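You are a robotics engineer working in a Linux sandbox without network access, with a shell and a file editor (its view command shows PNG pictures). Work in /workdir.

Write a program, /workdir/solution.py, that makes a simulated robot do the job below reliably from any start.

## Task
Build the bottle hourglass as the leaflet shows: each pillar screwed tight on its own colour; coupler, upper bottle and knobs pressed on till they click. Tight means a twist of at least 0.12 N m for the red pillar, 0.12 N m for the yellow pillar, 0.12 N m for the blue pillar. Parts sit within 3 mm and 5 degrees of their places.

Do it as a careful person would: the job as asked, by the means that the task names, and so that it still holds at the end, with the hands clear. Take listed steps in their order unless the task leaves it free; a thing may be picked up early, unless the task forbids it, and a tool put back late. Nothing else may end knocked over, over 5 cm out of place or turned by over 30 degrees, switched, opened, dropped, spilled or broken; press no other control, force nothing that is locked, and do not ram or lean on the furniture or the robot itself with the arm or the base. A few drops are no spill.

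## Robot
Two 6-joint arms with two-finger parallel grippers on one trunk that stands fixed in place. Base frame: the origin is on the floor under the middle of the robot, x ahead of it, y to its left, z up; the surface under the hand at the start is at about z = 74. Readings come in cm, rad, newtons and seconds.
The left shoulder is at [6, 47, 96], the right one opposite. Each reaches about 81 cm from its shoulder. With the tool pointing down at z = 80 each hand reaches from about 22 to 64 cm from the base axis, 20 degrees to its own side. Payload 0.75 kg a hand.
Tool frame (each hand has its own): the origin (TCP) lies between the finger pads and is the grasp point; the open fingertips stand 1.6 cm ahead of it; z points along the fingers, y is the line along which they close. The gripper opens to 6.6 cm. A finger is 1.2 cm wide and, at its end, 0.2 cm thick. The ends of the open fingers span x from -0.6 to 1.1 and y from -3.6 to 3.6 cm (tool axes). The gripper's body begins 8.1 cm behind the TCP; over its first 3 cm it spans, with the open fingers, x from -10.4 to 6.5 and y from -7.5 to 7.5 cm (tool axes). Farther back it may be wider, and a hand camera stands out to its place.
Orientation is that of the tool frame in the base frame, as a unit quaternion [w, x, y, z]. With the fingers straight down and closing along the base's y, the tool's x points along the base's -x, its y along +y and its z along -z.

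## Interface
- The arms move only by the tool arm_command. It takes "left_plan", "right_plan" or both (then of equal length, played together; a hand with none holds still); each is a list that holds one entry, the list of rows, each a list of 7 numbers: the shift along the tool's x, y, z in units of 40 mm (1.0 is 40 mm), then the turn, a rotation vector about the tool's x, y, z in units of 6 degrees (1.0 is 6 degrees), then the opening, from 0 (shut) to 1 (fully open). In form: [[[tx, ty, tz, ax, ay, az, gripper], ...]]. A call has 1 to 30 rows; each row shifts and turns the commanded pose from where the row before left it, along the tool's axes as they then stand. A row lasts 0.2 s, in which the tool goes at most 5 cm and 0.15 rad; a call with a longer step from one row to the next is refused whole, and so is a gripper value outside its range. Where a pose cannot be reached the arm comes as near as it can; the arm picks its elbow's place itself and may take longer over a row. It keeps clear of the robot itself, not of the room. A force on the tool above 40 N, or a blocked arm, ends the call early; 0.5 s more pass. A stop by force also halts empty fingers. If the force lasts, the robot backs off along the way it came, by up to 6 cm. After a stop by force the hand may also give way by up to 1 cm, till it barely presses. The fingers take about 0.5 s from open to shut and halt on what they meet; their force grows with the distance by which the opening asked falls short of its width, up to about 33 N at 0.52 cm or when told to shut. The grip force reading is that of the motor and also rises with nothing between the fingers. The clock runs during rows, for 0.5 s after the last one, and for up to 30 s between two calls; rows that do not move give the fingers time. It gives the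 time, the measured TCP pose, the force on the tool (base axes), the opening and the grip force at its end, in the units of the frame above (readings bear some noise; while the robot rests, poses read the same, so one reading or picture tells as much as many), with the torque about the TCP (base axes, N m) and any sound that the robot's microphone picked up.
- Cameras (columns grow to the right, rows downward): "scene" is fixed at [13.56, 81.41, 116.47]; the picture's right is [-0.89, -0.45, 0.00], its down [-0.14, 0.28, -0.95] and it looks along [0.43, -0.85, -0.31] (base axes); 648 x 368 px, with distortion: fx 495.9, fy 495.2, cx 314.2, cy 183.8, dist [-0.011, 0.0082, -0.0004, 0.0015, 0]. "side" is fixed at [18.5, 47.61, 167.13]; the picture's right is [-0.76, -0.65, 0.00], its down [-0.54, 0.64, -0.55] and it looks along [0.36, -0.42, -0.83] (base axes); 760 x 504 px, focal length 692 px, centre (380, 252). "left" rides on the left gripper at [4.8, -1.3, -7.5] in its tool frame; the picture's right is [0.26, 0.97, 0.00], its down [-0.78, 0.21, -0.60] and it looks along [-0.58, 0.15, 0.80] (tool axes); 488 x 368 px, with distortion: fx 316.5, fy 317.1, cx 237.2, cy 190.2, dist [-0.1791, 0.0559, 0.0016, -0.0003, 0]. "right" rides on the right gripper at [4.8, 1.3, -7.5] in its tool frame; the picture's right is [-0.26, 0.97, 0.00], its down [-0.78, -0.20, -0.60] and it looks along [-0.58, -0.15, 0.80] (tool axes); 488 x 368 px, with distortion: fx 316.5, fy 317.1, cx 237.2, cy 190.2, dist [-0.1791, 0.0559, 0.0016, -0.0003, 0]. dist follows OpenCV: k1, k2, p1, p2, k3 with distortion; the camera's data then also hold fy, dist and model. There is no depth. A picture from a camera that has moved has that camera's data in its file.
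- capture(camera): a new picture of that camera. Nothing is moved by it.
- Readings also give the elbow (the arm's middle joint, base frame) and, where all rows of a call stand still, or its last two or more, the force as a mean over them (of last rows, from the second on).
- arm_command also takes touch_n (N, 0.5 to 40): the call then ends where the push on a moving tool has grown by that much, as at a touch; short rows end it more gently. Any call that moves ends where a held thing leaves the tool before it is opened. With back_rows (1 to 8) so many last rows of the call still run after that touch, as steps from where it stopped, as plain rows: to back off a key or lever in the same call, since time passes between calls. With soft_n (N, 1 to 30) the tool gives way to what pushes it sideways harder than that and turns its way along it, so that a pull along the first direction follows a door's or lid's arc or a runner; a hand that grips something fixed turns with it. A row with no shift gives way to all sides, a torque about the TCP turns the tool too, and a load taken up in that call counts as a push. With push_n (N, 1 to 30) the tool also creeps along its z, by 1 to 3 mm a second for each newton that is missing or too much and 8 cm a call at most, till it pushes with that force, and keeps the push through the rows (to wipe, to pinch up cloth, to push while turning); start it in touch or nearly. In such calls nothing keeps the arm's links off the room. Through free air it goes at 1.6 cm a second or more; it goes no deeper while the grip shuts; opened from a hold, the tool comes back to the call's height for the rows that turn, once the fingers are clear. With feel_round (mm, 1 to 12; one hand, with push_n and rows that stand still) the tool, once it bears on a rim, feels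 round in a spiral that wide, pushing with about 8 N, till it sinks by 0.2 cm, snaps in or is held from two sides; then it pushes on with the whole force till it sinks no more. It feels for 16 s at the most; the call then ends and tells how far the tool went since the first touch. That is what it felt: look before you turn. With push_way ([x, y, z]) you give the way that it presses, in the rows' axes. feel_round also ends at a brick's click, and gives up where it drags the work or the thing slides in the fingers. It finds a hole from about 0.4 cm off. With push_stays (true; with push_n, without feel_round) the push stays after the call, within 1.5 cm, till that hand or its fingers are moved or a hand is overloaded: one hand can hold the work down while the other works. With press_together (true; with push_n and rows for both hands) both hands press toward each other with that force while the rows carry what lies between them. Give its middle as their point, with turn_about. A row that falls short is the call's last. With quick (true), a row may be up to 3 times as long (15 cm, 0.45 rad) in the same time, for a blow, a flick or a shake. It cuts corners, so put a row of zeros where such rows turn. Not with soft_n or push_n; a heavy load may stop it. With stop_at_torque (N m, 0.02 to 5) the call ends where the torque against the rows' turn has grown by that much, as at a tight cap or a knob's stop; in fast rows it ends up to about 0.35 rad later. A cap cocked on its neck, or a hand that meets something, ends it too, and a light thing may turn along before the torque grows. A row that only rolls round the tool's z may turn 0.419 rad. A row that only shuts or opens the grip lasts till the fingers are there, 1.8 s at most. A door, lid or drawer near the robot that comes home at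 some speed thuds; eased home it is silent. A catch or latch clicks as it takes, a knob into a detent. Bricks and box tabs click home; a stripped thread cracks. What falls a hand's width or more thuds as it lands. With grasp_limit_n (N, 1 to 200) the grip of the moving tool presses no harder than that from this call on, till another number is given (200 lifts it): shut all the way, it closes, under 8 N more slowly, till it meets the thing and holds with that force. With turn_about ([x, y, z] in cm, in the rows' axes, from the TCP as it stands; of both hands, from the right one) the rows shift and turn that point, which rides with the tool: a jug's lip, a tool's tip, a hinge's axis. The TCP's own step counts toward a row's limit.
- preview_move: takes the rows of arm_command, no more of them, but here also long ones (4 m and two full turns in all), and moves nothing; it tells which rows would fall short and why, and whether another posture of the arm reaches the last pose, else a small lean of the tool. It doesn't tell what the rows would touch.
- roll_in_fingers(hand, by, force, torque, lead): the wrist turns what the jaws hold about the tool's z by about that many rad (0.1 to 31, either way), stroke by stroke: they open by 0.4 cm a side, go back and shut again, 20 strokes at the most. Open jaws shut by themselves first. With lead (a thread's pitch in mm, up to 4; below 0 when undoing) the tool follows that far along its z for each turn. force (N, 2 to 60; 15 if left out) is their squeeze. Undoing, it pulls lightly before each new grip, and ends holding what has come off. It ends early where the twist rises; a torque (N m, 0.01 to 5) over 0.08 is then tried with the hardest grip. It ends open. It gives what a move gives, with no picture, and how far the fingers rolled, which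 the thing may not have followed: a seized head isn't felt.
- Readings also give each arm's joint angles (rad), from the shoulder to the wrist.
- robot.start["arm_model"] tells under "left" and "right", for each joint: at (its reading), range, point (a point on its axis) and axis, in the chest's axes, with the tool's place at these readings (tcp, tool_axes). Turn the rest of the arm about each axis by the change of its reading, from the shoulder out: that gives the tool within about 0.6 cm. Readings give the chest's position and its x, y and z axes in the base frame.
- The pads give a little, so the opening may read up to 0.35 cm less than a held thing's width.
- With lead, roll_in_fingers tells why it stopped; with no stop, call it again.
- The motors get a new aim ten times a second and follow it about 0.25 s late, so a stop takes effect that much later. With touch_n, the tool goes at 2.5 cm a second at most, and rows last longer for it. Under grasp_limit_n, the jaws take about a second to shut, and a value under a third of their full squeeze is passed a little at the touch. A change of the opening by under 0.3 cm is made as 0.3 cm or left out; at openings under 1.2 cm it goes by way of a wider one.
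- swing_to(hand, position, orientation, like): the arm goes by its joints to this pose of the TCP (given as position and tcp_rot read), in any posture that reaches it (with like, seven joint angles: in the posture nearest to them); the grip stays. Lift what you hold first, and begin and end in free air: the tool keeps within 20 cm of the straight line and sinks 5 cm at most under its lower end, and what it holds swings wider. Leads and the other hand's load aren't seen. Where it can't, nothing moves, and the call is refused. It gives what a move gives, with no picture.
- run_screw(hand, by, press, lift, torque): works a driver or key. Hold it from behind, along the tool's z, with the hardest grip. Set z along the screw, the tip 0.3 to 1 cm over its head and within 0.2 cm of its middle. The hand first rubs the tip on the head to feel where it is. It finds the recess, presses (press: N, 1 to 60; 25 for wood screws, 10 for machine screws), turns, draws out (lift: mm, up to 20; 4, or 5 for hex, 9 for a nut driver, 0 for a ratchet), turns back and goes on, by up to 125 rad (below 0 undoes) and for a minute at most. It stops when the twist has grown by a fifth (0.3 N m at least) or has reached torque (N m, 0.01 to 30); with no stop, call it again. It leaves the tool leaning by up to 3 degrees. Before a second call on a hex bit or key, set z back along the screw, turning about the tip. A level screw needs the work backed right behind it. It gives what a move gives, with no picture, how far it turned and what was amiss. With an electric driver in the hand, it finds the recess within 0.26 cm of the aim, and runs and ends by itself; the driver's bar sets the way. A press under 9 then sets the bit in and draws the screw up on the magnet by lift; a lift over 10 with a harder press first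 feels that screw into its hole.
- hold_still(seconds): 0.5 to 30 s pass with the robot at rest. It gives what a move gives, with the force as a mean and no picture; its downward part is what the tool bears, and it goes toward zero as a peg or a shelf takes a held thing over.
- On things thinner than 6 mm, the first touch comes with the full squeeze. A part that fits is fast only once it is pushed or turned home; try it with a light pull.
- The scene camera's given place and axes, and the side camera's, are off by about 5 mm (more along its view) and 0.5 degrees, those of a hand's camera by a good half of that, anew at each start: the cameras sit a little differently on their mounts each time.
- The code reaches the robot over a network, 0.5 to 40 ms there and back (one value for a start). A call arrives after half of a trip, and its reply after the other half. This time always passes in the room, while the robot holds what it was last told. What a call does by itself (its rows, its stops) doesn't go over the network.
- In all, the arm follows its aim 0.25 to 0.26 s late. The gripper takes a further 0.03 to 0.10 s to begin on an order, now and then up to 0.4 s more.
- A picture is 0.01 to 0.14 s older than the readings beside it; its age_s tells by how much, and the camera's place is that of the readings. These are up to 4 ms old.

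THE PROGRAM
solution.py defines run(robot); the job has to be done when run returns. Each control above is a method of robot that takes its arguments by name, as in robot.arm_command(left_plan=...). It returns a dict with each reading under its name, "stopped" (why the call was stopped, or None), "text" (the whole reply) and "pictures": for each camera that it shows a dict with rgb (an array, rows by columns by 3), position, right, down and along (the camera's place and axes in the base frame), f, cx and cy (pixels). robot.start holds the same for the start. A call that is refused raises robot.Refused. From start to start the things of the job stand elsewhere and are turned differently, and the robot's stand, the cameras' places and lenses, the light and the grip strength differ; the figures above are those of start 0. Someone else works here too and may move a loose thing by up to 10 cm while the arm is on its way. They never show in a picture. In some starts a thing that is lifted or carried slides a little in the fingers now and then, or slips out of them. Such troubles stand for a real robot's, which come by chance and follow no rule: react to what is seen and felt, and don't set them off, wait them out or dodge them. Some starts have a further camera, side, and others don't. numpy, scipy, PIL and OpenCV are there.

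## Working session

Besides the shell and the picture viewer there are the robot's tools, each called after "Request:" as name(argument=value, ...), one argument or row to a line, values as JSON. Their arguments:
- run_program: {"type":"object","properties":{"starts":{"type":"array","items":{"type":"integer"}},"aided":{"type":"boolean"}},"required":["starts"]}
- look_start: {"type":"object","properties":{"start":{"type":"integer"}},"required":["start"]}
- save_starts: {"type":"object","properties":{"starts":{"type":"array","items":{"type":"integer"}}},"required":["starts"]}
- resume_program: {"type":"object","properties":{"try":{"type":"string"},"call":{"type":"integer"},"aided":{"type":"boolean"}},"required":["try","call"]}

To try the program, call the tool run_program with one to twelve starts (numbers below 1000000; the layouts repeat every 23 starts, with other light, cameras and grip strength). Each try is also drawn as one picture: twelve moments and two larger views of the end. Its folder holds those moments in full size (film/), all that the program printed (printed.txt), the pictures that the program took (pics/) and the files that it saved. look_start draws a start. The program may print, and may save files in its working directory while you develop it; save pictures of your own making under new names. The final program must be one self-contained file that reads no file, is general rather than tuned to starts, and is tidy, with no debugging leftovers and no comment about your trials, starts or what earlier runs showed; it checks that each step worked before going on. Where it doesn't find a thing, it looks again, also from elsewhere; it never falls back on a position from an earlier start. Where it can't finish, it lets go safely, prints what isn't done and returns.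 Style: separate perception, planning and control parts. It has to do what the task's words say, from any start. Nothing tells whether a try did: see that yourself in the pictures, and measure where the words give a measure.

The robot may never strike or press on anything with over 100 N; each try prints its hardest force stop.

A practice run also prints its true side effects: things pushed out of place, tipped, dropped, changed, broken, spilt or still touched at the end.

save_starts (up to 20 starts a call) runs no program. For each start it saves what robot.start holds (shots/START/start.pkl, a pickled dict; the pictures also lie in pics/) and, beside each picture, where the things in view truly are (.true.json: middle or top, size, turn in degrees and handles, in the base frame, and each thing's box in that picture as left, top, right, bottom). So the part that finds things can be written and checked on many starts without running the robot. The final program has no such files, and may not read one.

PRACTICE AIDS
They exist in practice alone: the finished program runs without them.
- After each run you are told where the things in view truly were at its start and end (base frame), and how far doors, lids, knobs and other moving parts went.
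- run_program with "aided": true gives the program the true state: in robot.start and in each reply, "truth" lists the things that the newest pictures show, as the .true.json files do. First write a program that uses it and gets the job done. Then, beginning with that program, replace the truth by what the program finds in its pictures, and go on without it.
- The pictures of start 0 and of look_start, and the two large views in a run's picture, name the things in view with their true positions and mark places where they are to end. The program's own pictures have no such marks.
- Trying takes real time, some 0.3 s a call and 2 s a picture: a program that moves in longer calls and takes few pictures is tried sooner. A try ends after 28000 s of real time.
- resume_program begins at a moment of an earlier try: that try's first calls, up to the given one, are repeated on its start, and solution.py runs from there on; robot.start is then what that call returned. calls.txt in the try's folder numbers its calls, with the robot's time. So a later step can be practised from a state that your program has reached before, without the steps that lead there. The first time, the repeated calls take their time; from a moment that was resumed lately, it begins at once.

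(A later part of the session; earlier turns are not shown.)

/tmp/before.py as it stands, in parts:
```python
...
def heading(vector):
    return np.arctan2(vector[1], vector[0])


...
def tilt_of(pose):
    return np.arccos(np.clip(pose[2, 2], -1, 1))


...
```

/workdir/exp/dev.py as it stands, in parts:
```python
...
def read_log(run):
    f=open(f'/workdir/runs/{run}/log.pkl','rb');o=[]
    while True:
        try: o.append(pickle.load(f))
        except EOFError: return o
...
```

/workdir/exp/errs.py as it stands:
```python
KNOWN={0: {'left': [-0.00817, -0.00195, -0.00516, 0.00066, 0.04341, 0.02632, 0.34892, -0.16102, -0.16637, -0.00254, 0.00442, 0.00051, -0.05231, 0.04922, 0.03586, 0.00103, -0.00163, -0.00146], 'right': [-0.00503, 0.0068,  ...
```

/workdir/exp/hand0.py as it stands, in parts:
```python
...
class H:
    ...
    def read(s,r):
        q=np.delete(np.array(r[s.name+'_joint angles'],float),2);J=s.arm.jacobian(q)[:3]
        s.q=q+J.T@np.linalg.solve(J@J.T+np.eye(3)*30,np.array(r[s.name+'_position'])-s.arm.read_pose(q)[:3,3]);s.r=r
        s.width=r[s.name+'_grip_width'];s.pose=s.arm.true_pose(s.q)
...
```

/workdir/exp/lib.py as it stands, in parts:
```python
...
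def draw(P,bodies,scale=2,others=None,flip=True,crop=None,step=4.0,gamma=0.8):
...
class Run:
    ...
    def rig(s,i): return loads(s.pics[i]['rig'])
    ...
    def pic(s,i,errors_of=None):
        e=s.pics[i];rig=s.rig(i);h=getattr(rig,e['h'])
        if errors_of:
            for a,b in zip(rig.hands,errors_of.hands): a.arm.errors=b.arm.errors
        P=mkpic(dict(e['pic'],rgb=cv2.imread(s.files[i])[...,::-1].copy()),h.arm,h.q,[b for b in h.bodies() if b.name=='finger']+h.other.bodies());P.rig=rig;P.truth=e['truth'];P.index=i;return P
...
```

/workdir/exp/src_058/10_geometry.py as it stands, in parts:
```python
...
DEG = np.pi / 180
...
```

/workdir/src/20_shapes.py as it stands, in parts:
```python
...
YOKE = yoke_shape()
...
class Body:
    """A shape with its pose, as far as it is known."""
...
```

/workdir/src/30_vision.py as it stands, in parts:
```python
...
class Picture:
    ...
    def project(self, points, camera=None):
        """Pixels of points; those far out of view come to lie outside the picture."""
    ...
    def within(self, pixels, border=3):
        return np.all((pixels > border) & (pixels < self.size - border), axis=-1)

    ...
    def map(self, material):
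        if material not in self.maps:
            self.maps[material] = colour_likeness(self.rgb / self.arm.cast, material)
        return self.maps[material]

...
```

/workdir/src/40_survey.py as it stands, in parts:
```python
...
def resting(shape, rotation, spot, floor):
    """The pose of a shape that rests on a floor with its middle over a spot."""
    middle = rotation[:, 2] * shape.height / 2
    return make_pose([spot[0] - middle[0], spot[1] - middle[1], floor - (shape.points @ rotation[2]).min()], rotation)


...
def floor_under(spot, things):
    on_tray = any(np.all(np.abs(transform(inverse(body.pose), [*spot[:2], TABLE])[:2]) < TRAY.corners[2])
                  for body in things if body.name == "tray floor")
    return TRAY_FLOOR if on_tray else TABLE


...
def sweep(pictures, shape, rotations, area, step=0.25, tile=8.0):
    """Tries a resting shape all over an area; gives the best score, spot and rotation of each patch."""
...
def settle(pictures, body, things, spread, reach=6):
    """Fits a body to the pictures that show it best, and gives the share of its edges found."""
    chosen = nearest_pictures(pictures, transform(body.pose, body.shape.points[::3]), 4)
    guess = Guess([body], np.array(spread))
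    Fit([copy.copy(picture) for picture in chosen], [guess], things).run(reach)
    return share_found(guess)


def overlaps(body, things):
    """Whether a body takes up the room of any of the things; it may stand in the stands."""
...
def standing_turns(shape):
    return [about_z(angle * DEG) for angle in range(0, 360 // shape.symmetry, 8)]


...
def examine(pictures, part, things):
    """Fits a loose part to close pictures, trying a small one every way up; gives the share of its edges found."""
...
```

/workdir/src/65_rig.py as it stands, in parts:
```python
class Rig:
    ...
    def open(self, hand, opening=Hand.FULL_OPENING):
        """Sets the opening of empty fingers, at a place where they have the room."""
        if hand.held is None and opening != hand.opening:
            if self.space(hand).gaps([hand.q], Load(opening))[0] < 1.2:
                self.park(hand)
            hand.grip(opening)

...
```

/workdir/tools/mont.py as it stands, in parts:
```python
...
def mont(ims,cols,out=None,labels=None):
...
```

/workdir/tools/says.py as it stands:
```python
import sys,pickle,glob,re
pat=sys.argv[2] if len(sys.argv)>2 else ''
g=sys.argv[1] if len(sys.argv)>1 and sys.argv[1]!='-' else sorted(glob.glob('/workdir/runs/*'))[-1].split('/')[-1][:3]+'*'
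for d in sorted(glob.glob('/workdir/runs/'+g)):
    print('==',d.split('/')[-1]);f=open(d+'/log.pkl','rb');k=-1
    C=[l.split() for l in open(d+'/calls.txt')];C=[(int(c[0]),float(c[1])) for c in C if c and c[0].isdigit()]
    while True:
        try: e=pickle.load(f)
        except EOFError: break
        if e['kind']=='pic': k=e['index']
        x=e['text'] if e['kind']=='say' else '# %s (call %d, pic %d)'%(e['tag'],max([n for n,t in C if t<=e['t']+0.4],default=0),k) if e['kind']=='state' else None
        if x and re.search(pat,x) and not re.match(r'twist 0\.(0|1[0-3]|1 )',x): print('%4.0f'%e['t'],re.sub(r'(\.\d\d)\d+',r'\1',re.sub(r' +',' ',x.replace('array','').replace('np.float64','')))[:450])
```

```bash
cd /workdir && python tools/says.py '064_start1391' | sed -n 111,175p | cut -c1-170
```

```text
 836 examined blue pillar True [63.79 31.23 86.01] 0
 836 neighbours []
 843 RETRY the blue pillar is no longer where it was
 850 examined blue pillar True [62.83 30.31 85.95] 0
 850 neighbours []
 863 took blue pillar 1.27 1.3 12 0.93
 871 sight [(113, 0.89), (187, 0.77)]
 871 bring [-0.22 -0.11 -0.24 0.01 -0.02 -0. ]
 885 sight [(864, 0.77), (493, 0.78)]
 889 land [-0.07 -0.27 0. ] 0.25
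 892 land [-0.02 0.09 0. ] 0.20
 893 enter [-0.07 -0.02 0. ] [-0. -0.08 -0.01]
 894 stir [ 0.02 -0.1 0. ] [ 0.3 -11.9 0. ]
 900 sight [(858, 0.78), (462, 0.8)]
 903 land [0.03 0.11 0. ] 0.29
 906 land [-0.12 -0.08 0. ] 0.21
 909 land [ 0.12 -0.09 0. ] 0.26
 911 land [-0.02 0.12 0. ] 0.11
 914 land [-0.06 -0.11 0. ] 0.16
 915 enter [-0.06 0. 0. ] [-0.13 -0.11 -0.01]
 917 stir [ 0.02 -0.1 -0.02] [ 0.9 -13. -0.6]
 922 sight [(859, 0.78), (472, 0.8)]
 925 land [-0.03 0.02 0. ] 0.27
 926 enter [-0.05 0.02 -0. ] [-0.07 0.07 -0.39]
 928 press 2.0 [-0.05 0.03 0.05] [ -0.3 -12.7 -3.2] 1.24 
 934 sight [(658, 0.79), (334, 0.79)]
 934 seated blue pillar 0.79 [0.02 0.09 0.02] 0.30
 940 sight [(403, 0.82)]
 944 holder [-4.2 -3.8 23.4] [ 0.59 -3.93 2.75]
 975 RETRY the blue pillar is no longer where it was
 987 sight [(415, 0.65)]
 992 holder [-4.2 -4.3 22.6] [ 1.19 -3.92 2.81]
 994 RETRY the blue pillar is no longer where it was
 999 sight [(403, 0.65)]
1003 holder [-4. -5.4 24.1] [ 0.87 -3.88 2.8 ]
1004 RETRY the blue pillar is no longer where it was
1008 sight [(410, 0.65)]
1012 holder [-3. -3.6 22.7] [ 1.01 -3.86 2.77]
1013 RETRY the blue pillar is no longer where it was
1017 sight [(414, 0.65)]
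1021 holder [-4.9 -4.6 23. ] [ 0.87 -3.92 2.81]
1022 RETRY the blue pillar is no longer where it was
1026 sight [(413, 0.65)]
1030 holder [-2.9 -4.2 23. ] [ 0.98 -3.9 2.75]
1031 RETRY the blue pillar is no longer where it was
1036 sight [(418, 0.64)]
1040 holder [-4.6 -4.7 23.6] [ 0.91 -3.89 2.79]
1040 RETRY the blue pillar is no longer where it was
1045 sight [(410, 0.63)]
1049 holder [-2.5 -3.9 22.6] [ 1.01 -3.85 2.78]
1049 RETRY the blue pillar is no longer where it was
1054 sight [(418, 0.64)]
1058 holder [ 0.3 0.2 21.1] [ 1.01 -3.82 2.77]
1059 RETRY the blue pillar is no longer where it was
1063 sight [(411, 0.66)]
1067 holder [-4. -5.4 24.1] [ 0.83 -3.78 2.75]
1068 RETRY the blue pillar is no longer where it was
1072 sight [(421, 0.66)]
1076 holder [-2.9 -3.3 23.5] [ 0.83 -3.92 2.77]
1077 RETRY the blue pillar is no longer where it was
1079 EXC ress_on if part.clicks else tighten)(rig, part) / ~~~~~~~~~~~~~~~~~~~~~~~~~~~~~~~~~~~~~~^^^^^^^^^^^ / File "solution.py", line 2635, in tighten / hand.go_in(way,
1079 cpu 253.42
1079 # end (call 691, pic 170)
1079 cpu 253.42
1079 # end (call 691, pic 170)
```

```bash
cd /workdir && cat tools/part.py tools/span.py; python tools/span.py 064_start1391 938 978 | cut -c1-190 | head -70
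```

```text
# part.py RUN partindex t0 t1 [half] [n]: crops round a part (model as known after the next picture's fit)
exec(open('/workdir/exp/lib.py').read())
R=Run(sys.argv[1]);k=int(sys.argv[2]);a,b=map(float,sys.argv[3:5]);half=float(sys.argv[5]) if len(sys.argv)>5 else 2.5;n=int(sys.argv[6]) if len(sys.argv)>6 else 10
ims=[];L=[]
for i in [p['index'] for p in R.pics if a<=p['t']<=b][:n]:
    P=R.pic(i);c=P.rig.parts[k]
    if c.pose is None: continue
    ims.append(draw(P,[c],3,P.rig.things,crop=(c.middle,half,280)));L.append(f"{i} {R.pics[i]['h']} {R.pics[i]['t']} t{tilt_of(c.pose)/DEG:.0f}")
mont(ims,5,'/workdir/v/a.png',L)
exec(open('/workdir/exp/lib.py').read())
R=Run(sys.argv[1]);a,b=float(sys.argv[2]),float(sys.argv[3]);pt=np.array(eval(sys.argv[4])) if len(sys.argv)>4 else FINGERTIPS
import re
for e in R.log:
    t=e['t'] if 't' in e else e.get('r',{}).get('t',-1)
    if a<=t<=b:
        if e['kind']=='pic': print('pic',e['index'],e['h'])
        elif e['kind']=='say': print('   ',re.sub(r'(\.\d\d)\d+',r'\1',e['text'])[:140])
        elif 'r' in e: r=e['r'];h=e['h'];print('%.0f'%r['t'],h[0],e['kind'][:5],transform(e['pose'],pt).round(2),'lag',*(1000*(e['q']-e['qc'])).round(0).astype(int),'F',*np.round(r[h+'_wrist_force']).astype(int),'w',r[h+'_grip_width'],r['stopped'] or '',r.get('heard',''))
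938 r rows [33.39 -7.74 77.91] lag 3 22 4 -7 -4 1 F 2 2 -1 w 0.0  
940 r swing [34.1  -2.76 78.85] lag 0 0 0 0 0 0 F -8 -7 4 w 0.0  
pic 147 right
    sight [(403, 0.82)]
942 r rows [31.79 -0.89 77.01] lag -4 9 0 -9 -1 1 F 2 1 3 w 0.0  
944 r rows [32.12 -0.41 76.76] lag -4 -28 -2 41 22 3 F -4 -4 23 w 0.0  
    holder [-4.2 -3.8 23.4] [ 0.59 -3.93  2.75]
945 l rows [25.63 -4.72 93.05] lag -3 28 17 8 -3 5 F 1 1 -3 w 3.66  
950 l rows [28.17  2.21 99.51] lag 3 7 18 1 3 7 F -5 12 -4 w 3.66  
951 l swing [28.32  1.52 99.07] lag 0 0 0 0 0 0 F -5 9 -3 w 3.66  
pic 148 left
954 l rows [30.53 -3.36 91.23] lag -5 12 15 3 1 3 F -7 16 -3 w 3.66  
956 l rows [30.77 -4.09 91.24] lag -5 14 12 1 -1 -6 F -2 6 -2 w 3.66  
pic 149 left
958 l rows [30.77 -3.86 91.21] lag -4 39 5 3 -2 8 F 7 -15 1 w 3.66  
959 l rows [30.85 -3.86 91.39] lag -3 38 21 -1 -1 9 F 0 0 -5 w 3.66  
960 l rows [30.78 -3.94 91.89] lag -3 38 3 2 13 6 F -3 7 -5 w 2.05  
962 l rows [30.45 -4.11 91.93] lag 0 36 6 3 4 6 F 8 -18 2 w 2.05  
    twist 0.09 2.05 [-0.11 -0.21  0.04] -0.00
963 l rows [30.3  -3.81 91.92] lag 0 34 8 2 6 6 F 1 -2 -3 w 2.05  
    twist 0.1 2.05 [-0.11 -0.11  0.04] -0.00
964 l rows [30.34 -3.64 91.93] lag 0 33 10 2 2 8 F 4 -10 0 w 2.05  
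    twist 0.08 2.05 [-0.08 -0.17  0.05] -0.00
965 l rows [30.48 -3.48 91.96] lag 1 33 10 0 2 6 F 2 -4 -2 w 2.05  
    twist 0.07 2.05 [-0.1  -0.19  0.08] -0.00
966 l rows [30.7  -3.41 91.98] lag 1 33 10 0 3 10 F 0 -1 -2 w 2.05  
    twist 0.05 2.05 [-0.12 -0.16  0.1 ] -0.00
967 l rows [30.93 -3.57 92.01] lag 1 32 11 -2 1 13 F 2 -6 0 w 2.05  
    twist 0.08 2.05 [-0.1  -0.19  0.12] -0.01
968 l rows [30.99 -3.73 92.04] lag 1 32 10 -2 5 12 F -3 7 -4 w 2.05  
    twist 0.11 2.05 [-0.11 -0.12  0.15] -0.01
970 l rows [30.93 -4.1  92.23] lag 1 31 5 0 2 12 F 2 -6 1 w 2.05  
    twist 0.09 2.05 [-0.08 -0.25  0.34] -0.01
971 l rows [30.87 -4.02 92.28] lag 1 32 1 0 10 5 F -4 9 -4 w 3.63  
975 l rows [30.76 -4.28 92.26] lag 1 30 7 0 -3 -6 F 4 -10 1 w 3.63  
pic 150 left
    RETRY the blue pillar is no longer where it was
976 l rows [30.7  -4.2  95.25] lag -4 9 22 3 -3 -1 F -7 16 -4 w 3.63  
```

```bash
cd /workdir && cat > exp/s2.py <<'E'
exec(open('/workdir/exp/lib.py').read())
R=Run(sys.argv[1]);ims=[];L=[]
for i in map(int,sys.argv[2:]):
    P=R.pic(i);ims.append(draw(P,[b for b in P.rig.things if b in P.rig.frame or b in P.rig.parts],1,P.rig.things));L.append(f"{i} {R.pics[i]['h']} {R.pics[i]['t']}")
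mont(ims,3,'/workdir/v/a.png',L)
E
python exp/s2.py 064_start1391 145 146 147 148 149 150
```

```text
(no output)
```

View /workdir/v/a.png

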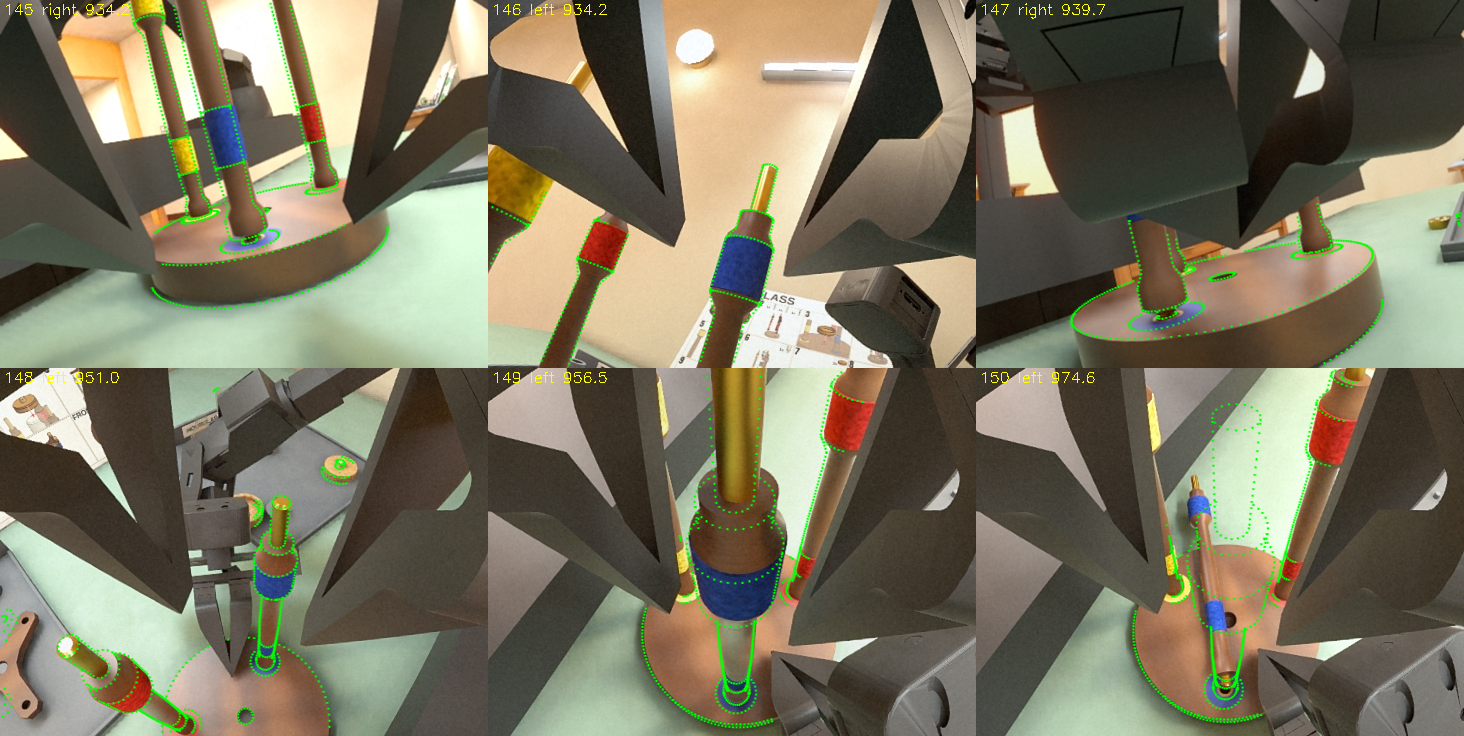

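```bash
cd /workdir && cat > exp/s3.py <<'E'
exec(open('/workdir/exp/lib.py').read())
import re
rows=[]
for d in sorted(glob.glob('/workdir/runs/06[014]_*')):
    L=read_log(os.path.basename(d));prev=None;first=False
    for i,e in enumerate(L):
        if e['kind']=='say' and e['text'].startswith('holder'): k=0
        if e['kind']=='say' and e['text'].startswith('twist') and not (L[i-2]['kind']=='say' and L[i-2]['text'].startswith('twist')):
            g,b=L[i-2],L[i-3]
            j=i
            while j+2<len(L) and L[j+2]['kind']=='say' and L[j+2]['text'].startswith('twist'): j+=2
            bb=next(x for x in L[i-3::-1] if 'pose' in x)
            rows.append((k,g['pose'][2,3]-bb['pose'][2,3],L[j-1]['pose'][2,3]-g['pose'][2,3],1000*(bb['q']-bb['qc'])[1],np.linalg.norm((L[j-1]['pose']-g['pose'])[:2,3])));k+=1
A=np.array(rows);print(len(A))
for nm,S in (('first',A[A[:,0]==0]),('later',A[A[:,0]>0])):
    print(nm,len(S))
    for c,n in ((1,'dz grip'),(2,'dz stroke'),(3,'lag2'),(4,'xy')): print(n,np.percentile(S[:,c],[0,1,5,25,50,75,95,99,100]))
print(A[np.argsort(-A[:,1]-A[:,2])[:12]])
E
python exp/s3.py
```

```text
846
first 130
dz grip [-0.23 -0.18 -0.06 -0.    0.01  0.03  0.11  0.21  0.49]
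dz stroke [-0.13 -0.13 -0.11 -0.09 -0.05 -0.    0.08  0.33  0.38]
lag2 [ 1.14  2.64  5.34 10.28 30.59 34.81 39.38 40.8  43.06]
xy [0.01 0.01 0.02 0.05 0.09 0.16 0.29 0.52 0.53]
later 716
dz grip [-0.49 -0.3  -0.09 -0.02  0.01  0.03  0.1   0.23  0.42]
dz stroke [-0.16 -0.14 -0.11 -0.05 -0.01  0.02  0.1   0.21  0.4 ]
lag2 [-0.2   1.56  3.25  6.49 27.5  33.24 39.   42.42 45.23]
xy [0.   0.01 0.02 0.06 0.11 0.18 0.35 0.5  1.18]
[[ 0.    0.49  0.34 37.52  0.27]
 [ 9.    0.32  0.26 27.33  0.24]
 [ 7.    0.42  0.11 35.24  0.1 ]
 [ 2.    0.18  0.33 36.29  0.23]
 [ 5.    0.09  0.4  32.2   0.19]
 [ 1.    0.26  0.21 28.62  0.18]
 [ 0.    0.09  0.38 38.65  0.2 ]
 [ 7.    0.12  0.29 35.06  0.13]
 [ 0.    0.09  0.31 35.52  0.2 ]
 [ 5.    0.23  0.17 32.27  0.12]
 [ 4.    0.1   0.29 36.33  0.04]
 [ 2.    0.22  0.17 30.66  0.12]]
```

```bash
cd /workdir && for s in 1380 1382 1384 1385 1394; do python tools/says.py "064_start$s" 'DROP|examined|RETRY|took' | awk '/DROP/{f=1} f' | head -16 | cut -c1-120; echo; done; python tools/span.py 064_start1392 978 991 | cut -c1-160
```

```text
 575 DROP blue pillar [62.14 33.79 94.55]
 578 RETRY the blue pillar slipped out of the fingers
 585 examined blue pillar False [62.91 33.37 85.32] 0
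 843 examined blue pillar False [ 69.06 -25.38 75.82] 90
 843 RETRY the blue pillar is not to be seen
 989 examined blue pillar False [72.61 20.05 75.16] 93
1029 examined blue pillar False [70.64 20.66 74.95] 81
1049 RETRY the blue pillar is not to be seen
1225 examined blue pillar False [70.22 21.39 75.22] 89
1266 examined blue pillar False [70.24 21.39 75.21] 89
1323 examined blue pillar False [72.06 19.87 75.16] 82
1364 examined blue pillar False [72.57 20.86 75.17] 90
1364 RETRY the blue pillar is not to be seen
1516 examined blue pillar False [72.62 20.42 75.19] 89
1559 examined blue pillar False [72.61 20.6 75.19] 89
1609 examined blue pillar False [ 70.11 -24.6 75.1 ] 85

 566 DROP blue pillar [62.88 24.45 96.2 ]
 568 RETRY the blue pillar slipped out of the fingers
 577 examined blue pillar False [63.71 24.25 85.2 ] 0
 608 examined blue pillar True [50.14 18.4 75.79] 91
 621 took blue pillar 1.23 1.3 38 0.51
 804 examined lower cup True [ 40.7 -39.44 76. ] 179
 815 examined lower cup True [ 45.37 -31.43 75.66] 0
 831 took lower cup 0.4 0.4 29 0.97
 888 examined sand bottle True [ 56.51 -33.97 79.09] 0
 901 took sand bottle 1.8 1.7 10 0.90
 948 examined coupler True [ 53.48 -27.67 76.13] 0
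 963 took coupler 2.65 2.6 20 0.19
1025 examined empty bottle True [ 49.98 -41.72 79.17] 0
1039 took empty bottle 4.25 4.2 60 0.95
1100 examined upper cup True [ 40.68 -39.45 75.91] 0
1116 took upper cup 1.27 1.2 80 0.93

 405 DROP yellow pillar [ 64.48 10.87 104.91]
 408 RETRY the yellow pillar slipped out of the fingers
 415 examined yellow pillar False [64.46 10.78 85.42] 0
 447 examined yellow pillar False [68.78 22.66 75.58] 91
 453 examined yellow pillar True [66.1 26.4 85.87] 0
 467 took yellow pillar 1.2 1.3 35 0.90
 752 RETRY the yellow pillar does not get tight
 959 RETRY the yellow pillar does not get tight
1164 RETRY the yellow pillar does not get tight
1368 RETRY the yellow pillar does not get tight
1573 RETRY the yellow pillar does not get tight
1779 RETRY the yellow pillar does not get tight
1982 RETRY the yellow pillar does not get tight
2189 RETRY the yellow pillar does not get tight
2394 RETRY the yellow pillar does not get tight
2497 RETRY the yellow pillar is no longer where it was

 222 DROP red pillar [ 62.85 24.71 100.14]
 225 RETRY the red pillar slipped out of the fingers
 232 examined red pillar False [63.2 25.05 85.46] 0
 265 examined red pillar True [65.32 32. 85.95] 0
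 276 took red pillar 1.21 1.3 25 0.93
 528 RETRY the red pillar does not get tight
 732 RETRY the red pillar does not get tight
 936 RETRY the red pillar does not get tight
1140 RETRY the red pillar does not get tight
1346 RETRY the red pillar does not get tight
1555 RETRY the red pillar does not get tight
1761 RETRY the red pillar does not get tight
1966 RETRY the red pillar does not get tight
2170 RETRY the red pillar does not get tight
2372 RETRY the red pillar does not get tight
2575 RETRY the red pillar does not get tight

 379 DROP yellow pillar [63.04 16.36 96.52]
 381 RETRY the yellow pillar slipped out of the fingers
 389 examined yellow pillar False [63.57 16.29 85.42] 0
 427 examined yellow pillar True [64.36 31.66 85.92] 0
 438 took yellow pillar 1.22 1.3 25 0.92
 697 RETRY the yellow pillar does not get tight
 894 RETRY the yellow pillar does not get tight
1092 RETRY the yellow pillar does not get tight
1289 RETRY the yellow pillar does not get tight
1498 RETRY the yellow pillar does not get tight
1692 RETRY the yellow pillar does not get tight
1888 RETRY the yellow pillar does not get tight
2083 RETRY the yellow pillar does not get tight
2278 RETRY the yellow pillar does not get tight
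2475 RETRY the yellow pillar does not get tight
2675 RETRY the yellow pillar does not get tight

979 r rows [ 54.84 -34.51  82.55] lag -3 27 0 -2 0 -2 F 3 1 -1 w 1.76  
    took sand bottle 1.76 1.7 10 0.99
980 r rows [ 52.49 -35.11  84.64] lag -1 31 -3 1 18 -5 F 4 1 -8 w 1.76  
    SETBACK the sand bottle slipped out of the fingers
982 r rows [ 52.4  -35.03  92.35] lag 0 0 0 0 0 0 F 1 0 2 w 0.0 stopped in row 3 (right hand): the held thing left the tool; the commanded pose is now the measu
    DROP sand bottle [ 51.04 -35.4   92.97]
983 r rows [ 52.42 -35.04  92.29] lag 0 0 -1 0 4 0 F -1 0 -2 w 1.5  
984 r rows [ 52.42 -35.04  92.4 ] lag 0 0 -1 0 0 0 F 0 1 0 w 0.0  
990 r rows [ 36.42  -3.67 100.49] lag -6 -5 18 -13 -3 -10 F -8 -5 1 w 0.0  
```

```bash
cd /workdir && cat > exp/s4.py <<'E'
exec(open('/workdir/exp/lib.py').read())
ims=[];L=[]
for run,t0,t1,c in (('064_start1385',232,262,[51.4,30.1,75.9]),('064_start1394',389,424,[56.8,28.6,75.6]),('064_start1384',415,447,[66.4,23.5,77.5]),('064_start1380',585,843,[55.8,51.9,75]),('064_start1382',1170,1230,[51.1,12.2,76.2])):
    R=Run(run);Ps=[R.pic(p['index']) for p in R.pics if t0<=p['t']<=t1];c=np.array(c)
    print(run,[(P.index,R.pics[P.index]['t']) for P in Ps][:40])
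    Ps=sorted([P for P in Ps if P.within(P.project(c[None]),30)[0]],key=lambda P:np.linalg.norm(P.project(c)-P.centre))[:2 if '1382' not in run else 2]
    for P in Ps: ims.append(draw(P,[b for b in P.rig.things if b in P.rig.parts],1,P.rig.things));L.append(f"{run[-4:]} {P.index}")
mont(ims,4,'/workdir/v/a.png',L)
E
python exp/s4.py | cut -c1-400;  python tools/says.py "064_start1382" 'examined yoke|RETRY' | head -12
```

```text
064_start1385 [(56, 234.3), (57, 235.4), (58, 236.5), (59, 237.6)]
064_start1394 [(77, 390.4), (78, 391.4), (79, 392.5), (80, 393.6)]
064_start1384 [(76, 415.1), (77, 416.9), (78, 418.0), (79, 419.1), (80, 420.4), (81, 444.6), (82, 446.8)]
064_start1380 [(93, 585.3), (94, 588.0), (95, 589.2), (96, 590.4), (97, 591.5), (98, 624.1), (99, 625.1), (100, 626.3), (101, 627.6), (102, 629.0), (103, 630.1), (104, 631.2), (105, 632.2), (106, 633.2), (107, 634.2), (108, 635.2), (109, 636.2), (110, 669.7), (111, 670.7), (112, 671.8), (113, 672.8), (114, 673.9), (115, 674.9), (116, 675.9), (117, 677.1), (118, 679.1), (119, 681.2), (120, 682.4), 
064_start1382 [(183, 1171.6), (184, 1172.7), (185, 1173.8), (186, 1174.9), (187, 1183.3), (188, 1184.3), (189, 1185.4), (190, 1186.8), (191, 1188.2), (192, 1189.3), (193, 1190.4), (194, 1191.4), (195, 1193.7), (196, 1195.0), (197, 1196.0), (198, 1197.1), (199, 1214.6), (200, 1215.6), (201, 1216.6), (202, 1217.6), (203, 1218.7), (204, 1219.7), (205, 1220.9), (206, 1225.1), (207, 1226.2), (208, 1227
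== 064_start1382
 568 RETRY the blue pillar slipped out of the fingers
1165 examined yoke False [52.59 11.94 75.98] 0
1244 examined yoke False [70.16 17.79 75.87] 5
1260 examined yoke False [69.88 18.45 75.7 ] 0
1282 examined yoke False [69.62 14.99 76.06] 0
1292 examined yoke False [69.92 15.01 75.82] 0
1365 examined yoke False [69.53 18.04 75.37] 0
1380 examined yoke False [69.37 18.2 75.32] 6
1380 RETRY the yoke is not to be seen
1443 examined yoke False [69.84 16.37 75.96] 0
1454 examined yoke False [69.47 16.62 76.22] 4
```

View /workdir/v/a.png

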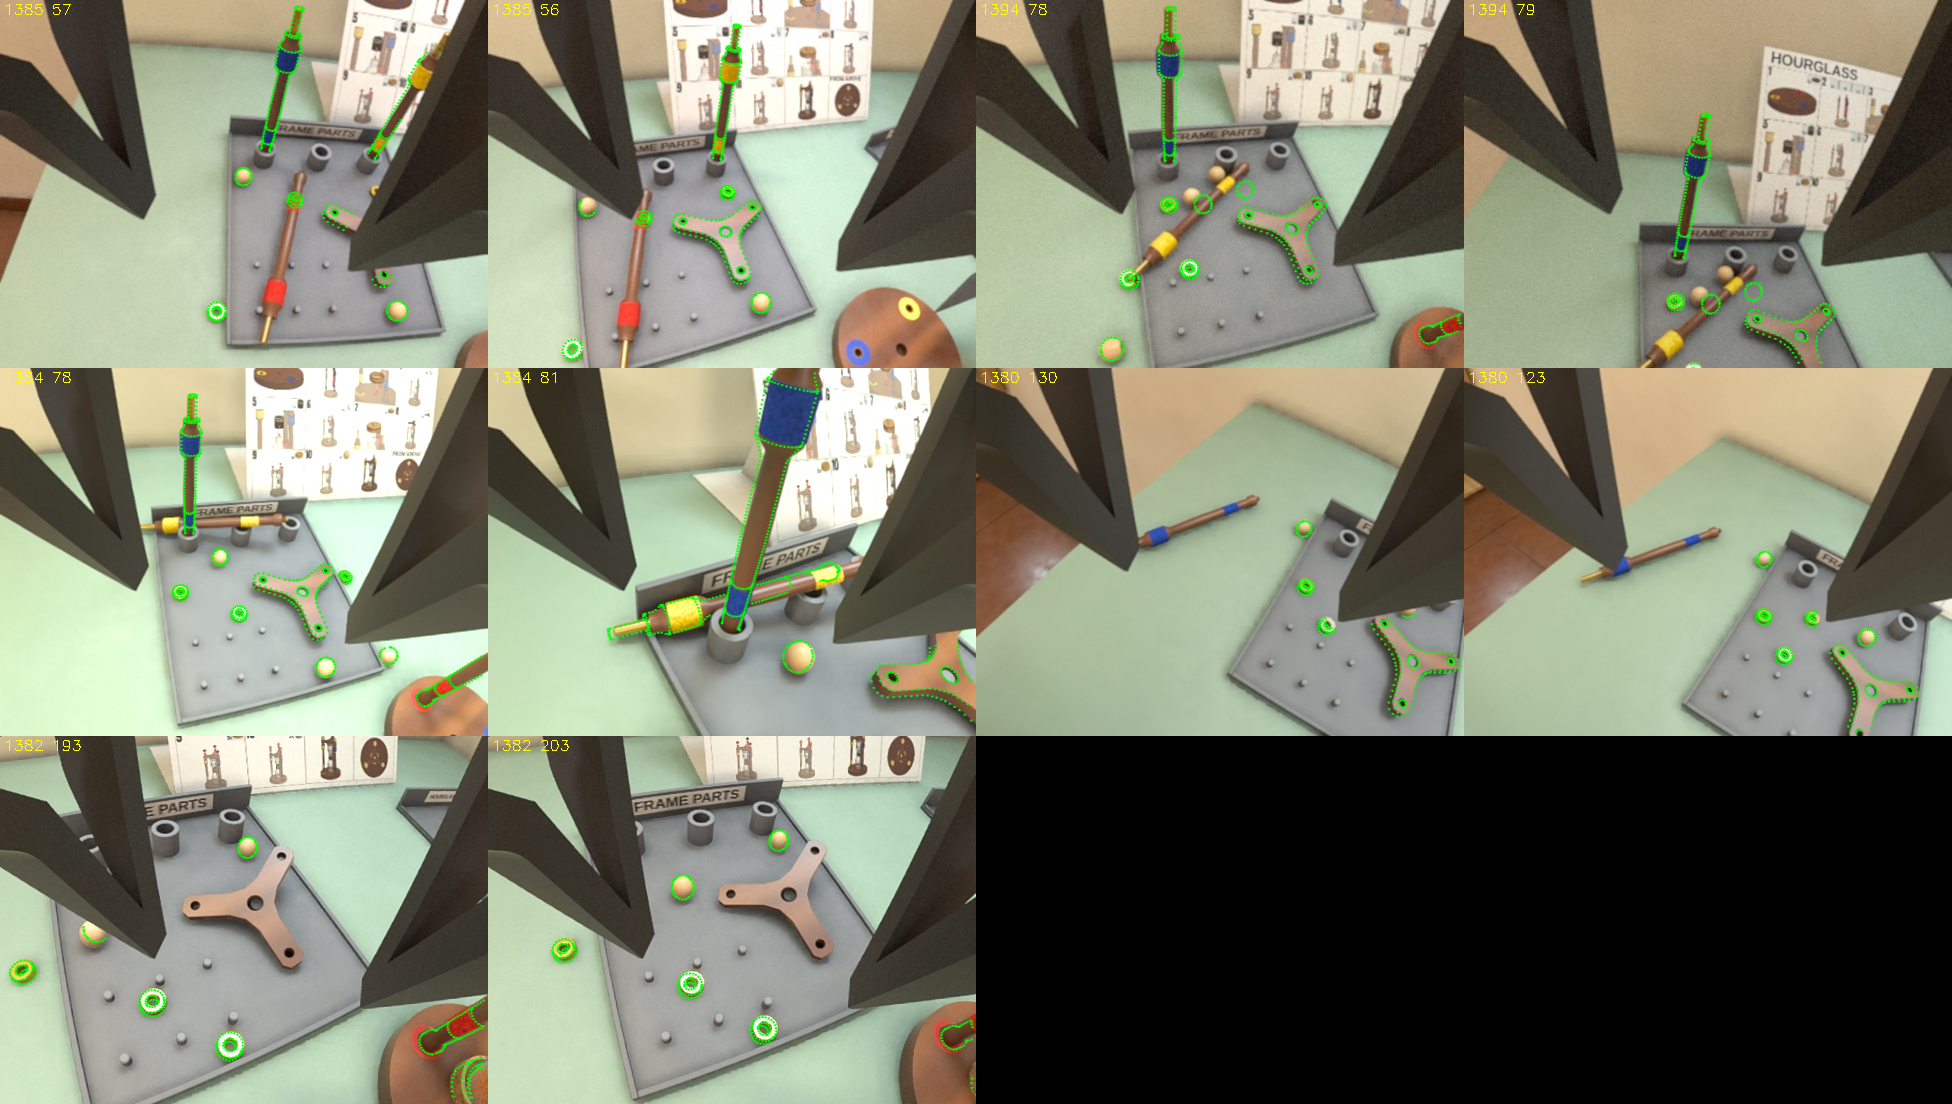

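```bash
cd /workdir && cat > exp/s5.py <<'E'
exec(open('/workdir/exp/lib.py').read())
say=lambda *a:print(*a)
R=Run('064_start1382')
P=[R.pic(p['index']) for p in R.pics if 1150<=p['t']<=1166][-2:];rig=P[-1].rig;y=rig.parts[8]
print([p.index for p in P],y.middle)
ims=[draw(p,[y],1,rig.things) for p in P]
print(examine(P,y,rig.things),y.middle,tilt_of(y.pose)/DEG)
ims+=[draw(p,[y],1,rig.things) for p in P]
ims+=[cv2.cvtColor(p.map('wood')[::-1,::-1].copy(),8) for p in P]
Q=[R.pic(i) for i in range(183,187)];rig=Q[-1].rig
area=[(36,68),(-4,28)]
for s,spot,rot in sweep(Q,YOKE,standing_turns(YOKE),area)[:5]:
    b=Body('',YOKE,resting(YOKE,rot,spot,floor_under(spot,rig.things)+0.9))
    print(round(s,2),spot,heading(rot[:,0])/DEG,[o.name for o in rig.things if overlaps(b,[o])],settle(Q,b,rig.things,[0.4,0.4,0.93,0.005,0.005,0.07]),b.middle,[o.name for o in rig.things if overlaps(b,[o])])
mont(ims,3,'/workdir/v/a.png')
E
python exp/s5.py; grep -n "TRAY_FITTINGS\|def tray" -B1 -A14 src/20_shapes.py | sed -n 1,60p; grep -n "ROOM" src/*.py | head
```

```text
[181, 182] [52.99 11.78 76.12]
0.25657763349237617 [52.59 11.94 75.98] 0.0
0.35 [53.38 11.88] 72.0 [] 0.4023387003985535 [53.04 12.14 75.8 ] []
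0.34 [52.88 12.12] 72.0 [] 0.4248408845682833 [52.76 12.37 76.02] []
0.31 [51.62 12.38] 64.0 [] 0.3713261949961322 [51.85 12.61 76.59] []
0.3 [67.88 17.12] 40.0 [] 0.3540489171915532 [68.41 17.01 75.91] ['tray wall']
0.29 [51.88 11.62] 64.0 [] 0.3218100483514858 [52.06 11.77 75.86] []
174-
175:def tray_fittings(stands):
176-    """The floor, walls and stands of a tray, placed in its frame; a stand has two radii, a height and a spot."""
177-    x, y = TRAY.corners[2]
178-    rims = [Plate(rectangle(*rim), TRAY.height, "grey")
179-            for rim in ((-x, 0.43 - x, -y, y), (-x, x, -y, 0.43 - y), (-x, x, y - 0.43, y))]
180-    return ([Body("tray floor", box((-x, x), (-y, y), (0, 0.6), 1.2), np.eye(4))]
181-            + [Body("tray wall", shape, np.eye(4)) for shape in (TRAY_BACK, *rims)]
182-            + [Body("stand", tube(*sizes, "grey"), make_pose([*spot, 0.6])) for *sizes, spot in stands])
183-
184-
185-TRAY_BACK = Plate(rectangle(14.65, 15.08, -12.95, 12.95), 4.13, "grey")
186-TRAY = Plate(rectangle(-15.08, 15.08, -12.95, 12.95), 1.05, "grey", showing=[TRAY_BACK])
187:TRAY_FITTINGS = {
188-    LEFT: tray_fittings([(0.36, 0, height, (x, y))
189-                         for x, height in ((-11.57, 1.1), (-6.27, 0.7)) for y in (1, 5.2, 9.4)]
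190-                        + [(1.5, 0.92, 2.96, (9.43, y)) for y in (-8, 0, 8)]
191-                        + [(1.16, 0, 0.86, (-2.6, -5.4)), (0.62, 0, 1.6, (-2.6, -5.4))]),
192-    RIGHT: tray_fittings([(1.78, 1.0, 1.48, (8.8, -6.9)), (1.76, 0.75, 0.9, (-9.4, 7.4))])}
193-PLATFORM = box((-40, 18), (-70, 70), (0, 84))
194-ROOM = [Body("robot platform", PLATFORM, np.eye(4)), Body("leaflet", box((73.5, 100), (-70, 70), (0, 103)), np.eye(4)),
195-        *(Body("shoulder", box((-6, 6), (-6, 6), (0, 104)), make_pose([6, y, 0])) for y in (47, -47))]
196-
197-
198-class Gripper:
199-    """The hull of a hand in its tool frame: convex pieces, and points on them with their padding."""
200-
201-    FINGER = ((1.47, -0.12, 0.85, 0.0, 0.2), (-3.6, -1.9, 1.85, 0.44, 2.25),
src/20_shapes.py:194:ROOM = [Body("robot platform", PLATFORM, np.eye(4)), Body("leaflet", box((73.5, 100), (-70, 70), (0, 103)), np.eye(4)),
src/50_planning.py:8:ROOMY, GRAZING = 0.08, -0.15
src/50_planning.py:182:def best_stance(space, shape, pose, grip, lift, opening, ways=(), least=ROOMY):
src/55_parts.py:99:def seating_stance(space, part, grip, foot, least=ROOMY):
src/55_parts.py:134:def transfers(space, part, pose, foot, least=ROOMY):
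src/55_parts.py:168:def plan_transfer(space, part, foot, least=ROOMY):
src/65_rig.py:31:        return Space(hand.arm, ROOM + self.unseen + things, 0.25 * min(self.setbacks, 3))
```

View /workdir/v/a.png

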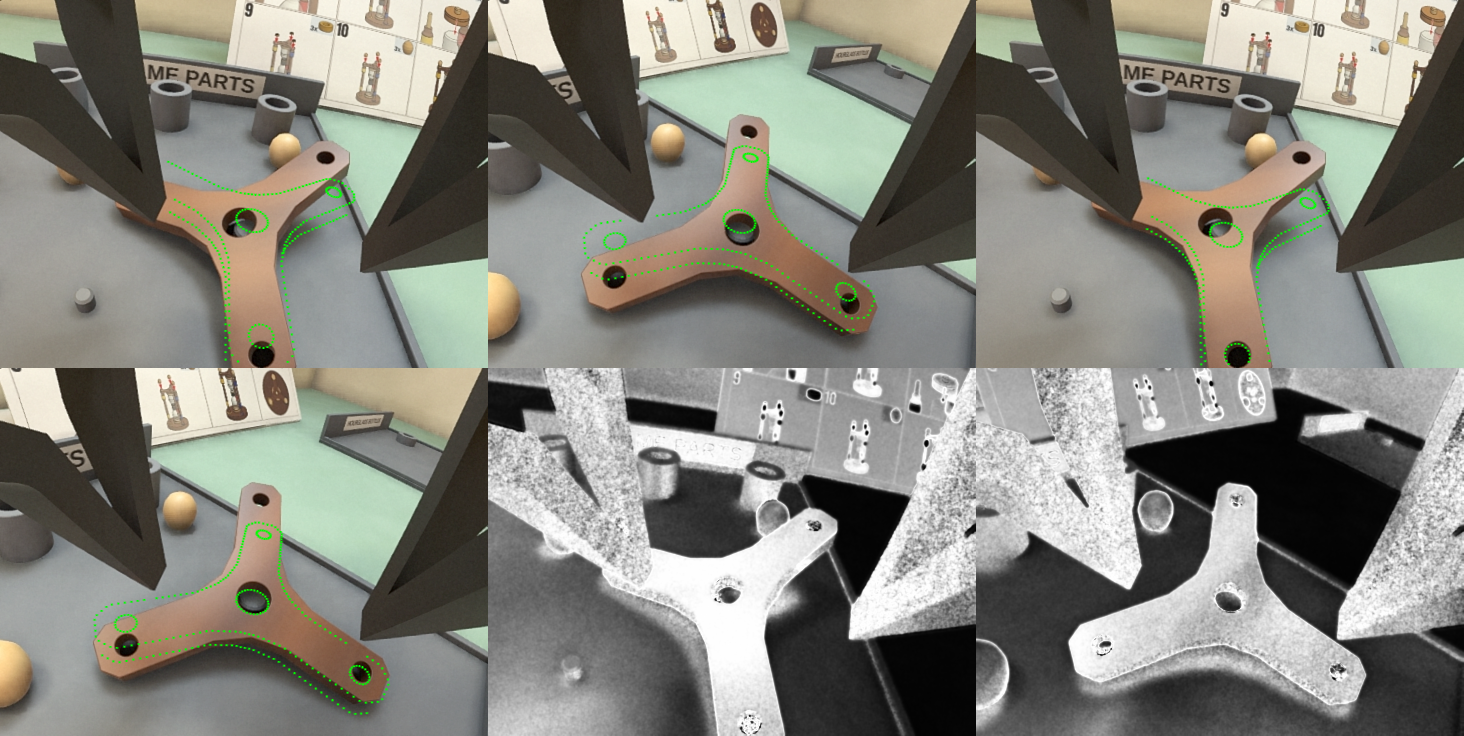

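```bash
cd /workdir && sed -n 1,142p src/20_shapes.py | grep -n "def pillar_shape" -A16; sed -n 1,60p src/20_shapes.py; grep -n "^def " src/10_geometry.py
```

```text
125:def pillar_shape(colour):
126-    return Lathe((0, 0, "brass"), (0.28, 0, "brass"), (0.38, 0.87, "wood"), (0.89, 0.87, "wood"),
127-                 (0.89, 1.68, "wood"), (0.61, 2.25, "wood"), (0.69, 4.25, colour), (0.7, 6.87, "wood"),
128-                 (0.72, 10, "wood"), (0.64, 15.05, "wood"), (1.13, 16.03, colour), (1.13, 18.5, "wood"),
129-                 (0.8, 19.07, "wood"), (0.8, 19.89, "wood"), (0.38, 19.89, "brass"), (0.38, 22.62, "brass"),
130-                 (0, 22.7, "brass"))
131-
132-
133-def yoke_shape():
134-    half = np.array([(0.94, 1.63), (1.25, 1.43), (2.4, 1.1), (6.2, 1.1), (6.8, 0.55)])
135-    arm = at_height(np.vstack([half * [1, -1], half[:0:-1]]), 0)
136-    corners = np.vstack([arm @ about_z(k * 120 * DEG).T for k in range(3)])[:, :2]
137-    return Plate(corners, 1.0, "wood", 3, [(0.75, (0, 0))] + [(0.43, centre) for centre in PILLAR_SPOTS])
138-
139-
140-PILLAR_SPOTS = circle(PILLAR_CIRCLE, 3)
141-FOOT = Plate(circle(7.8, 90), 2.2, "wood", 1, [(0.7, (0, 0))] + [(0.38, centre) for centre in PILLAR_SPOTS],


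# ======================================================================================
# Models
# ======================================================================================

LEFT, RIGHT = 1, -1
TABLE = 74.0
TRAY_FLOOR = 74.6
PILLAR_CIRCLE = 5.6
PILLAR_COLOURS = ("red", "yellow", "blue")


def along_polyline(corners, spacing):
    """Points about evenly spread along a chain of corners."""
    corners = np.asarray(corners, float)
    return np.vstack([np.linspace(a, b, int(np.linalg.norm(b - a) / spacing) + 1, endpoint=False)
                      for a, b in zip(corners, corners[1:])] + [corners[-1:]])


def circle(radius, count, centre=(0, 0)):
    angles = np.arange(count) * 2 * np.pi / count
    return np.c_[np.cos(angles), np.sin(angles)] * radius + centre


def rectangle(x0, x1, y0, y1):
    return np.array([(x0, y0), (x1, y0), (x1, y1), (x0, y1)], float)


def at_height(points, height):
    return np.c_[points, np.full(len(points), height)]


class Outline:
    """The signed distance to polygons in a plane, read from a table."""

    CELL = 0.03

    def __init__(self, *polygons):
        self.low, self.high = polygons[0].min(0) - 1.5, polygons[0].max(0) + 1.5
        mask = np.zeros(((self.high - self.low) / self.CELL + 2).astype(int)[::-1], np.uint8)
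        cv2.fillPoly(mask, [np.round((p - self.low) / self.CELL).astype(np.int32) for p in polygons], 1)
        self.table = self.CELL * (cv2.distanceTransform(1 - mask, cv2.DIST_L2, 0)
                                  - cv2.distanceTransform(mask, cv2.DIST_L2, 0))

    def distance(self, u, v):
        near_u, near_v = np.clip(u, self.low[0], self.high[0]), np.clip(v, self.low[1], self.high[1])
        rows, columns = (near_v - self.low[1]) / self.CELL + 0.5, (near_u - self.low[0]) / self.CELL + 0.5
        return self.table[rows.astype(int), columns.astype(int)] + np.hypot(u - near_u, v - near_v)


class Convex:
    """The convex hull of some corners; given a spacing, it bears points on its faces and closer ones on its edges."""

    def __init__(self, corners, spacing=None):
        self.points = corners = np.asarray(corners, float)
        self.looks, self.clear, self.middle = [self], False, corners.mean(0)
        hull = ConvexHull(corners)
        self.planes = np.unique(hull.equations.round(4), axis=0)
        if spacing:
10:def unit(v):
15:def turn(rotation_vector):
19:def turn_vector(matrix):
23:def about_y(angle):
28:def about_z(angle):
33:def make_pose(position=(0, 0, 0), rotation=np.eye(3)):
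39:def small_pose(change):
44:def inverse(pose):
48:def transform(pose, points):
52:def shifted(pose, shift):
56:def nudged(pose, change):
61:def difference(pose, reference):
66:def turned_about(pose, point, rotation):
70:def aligning(source, target):
78:def heading(vector):
82:def level(angle):
86:def wrapped(angle, period=2 * np.pi):
90:def tilt_of(pose):
94:def leaning(azimuth, pitch):
```

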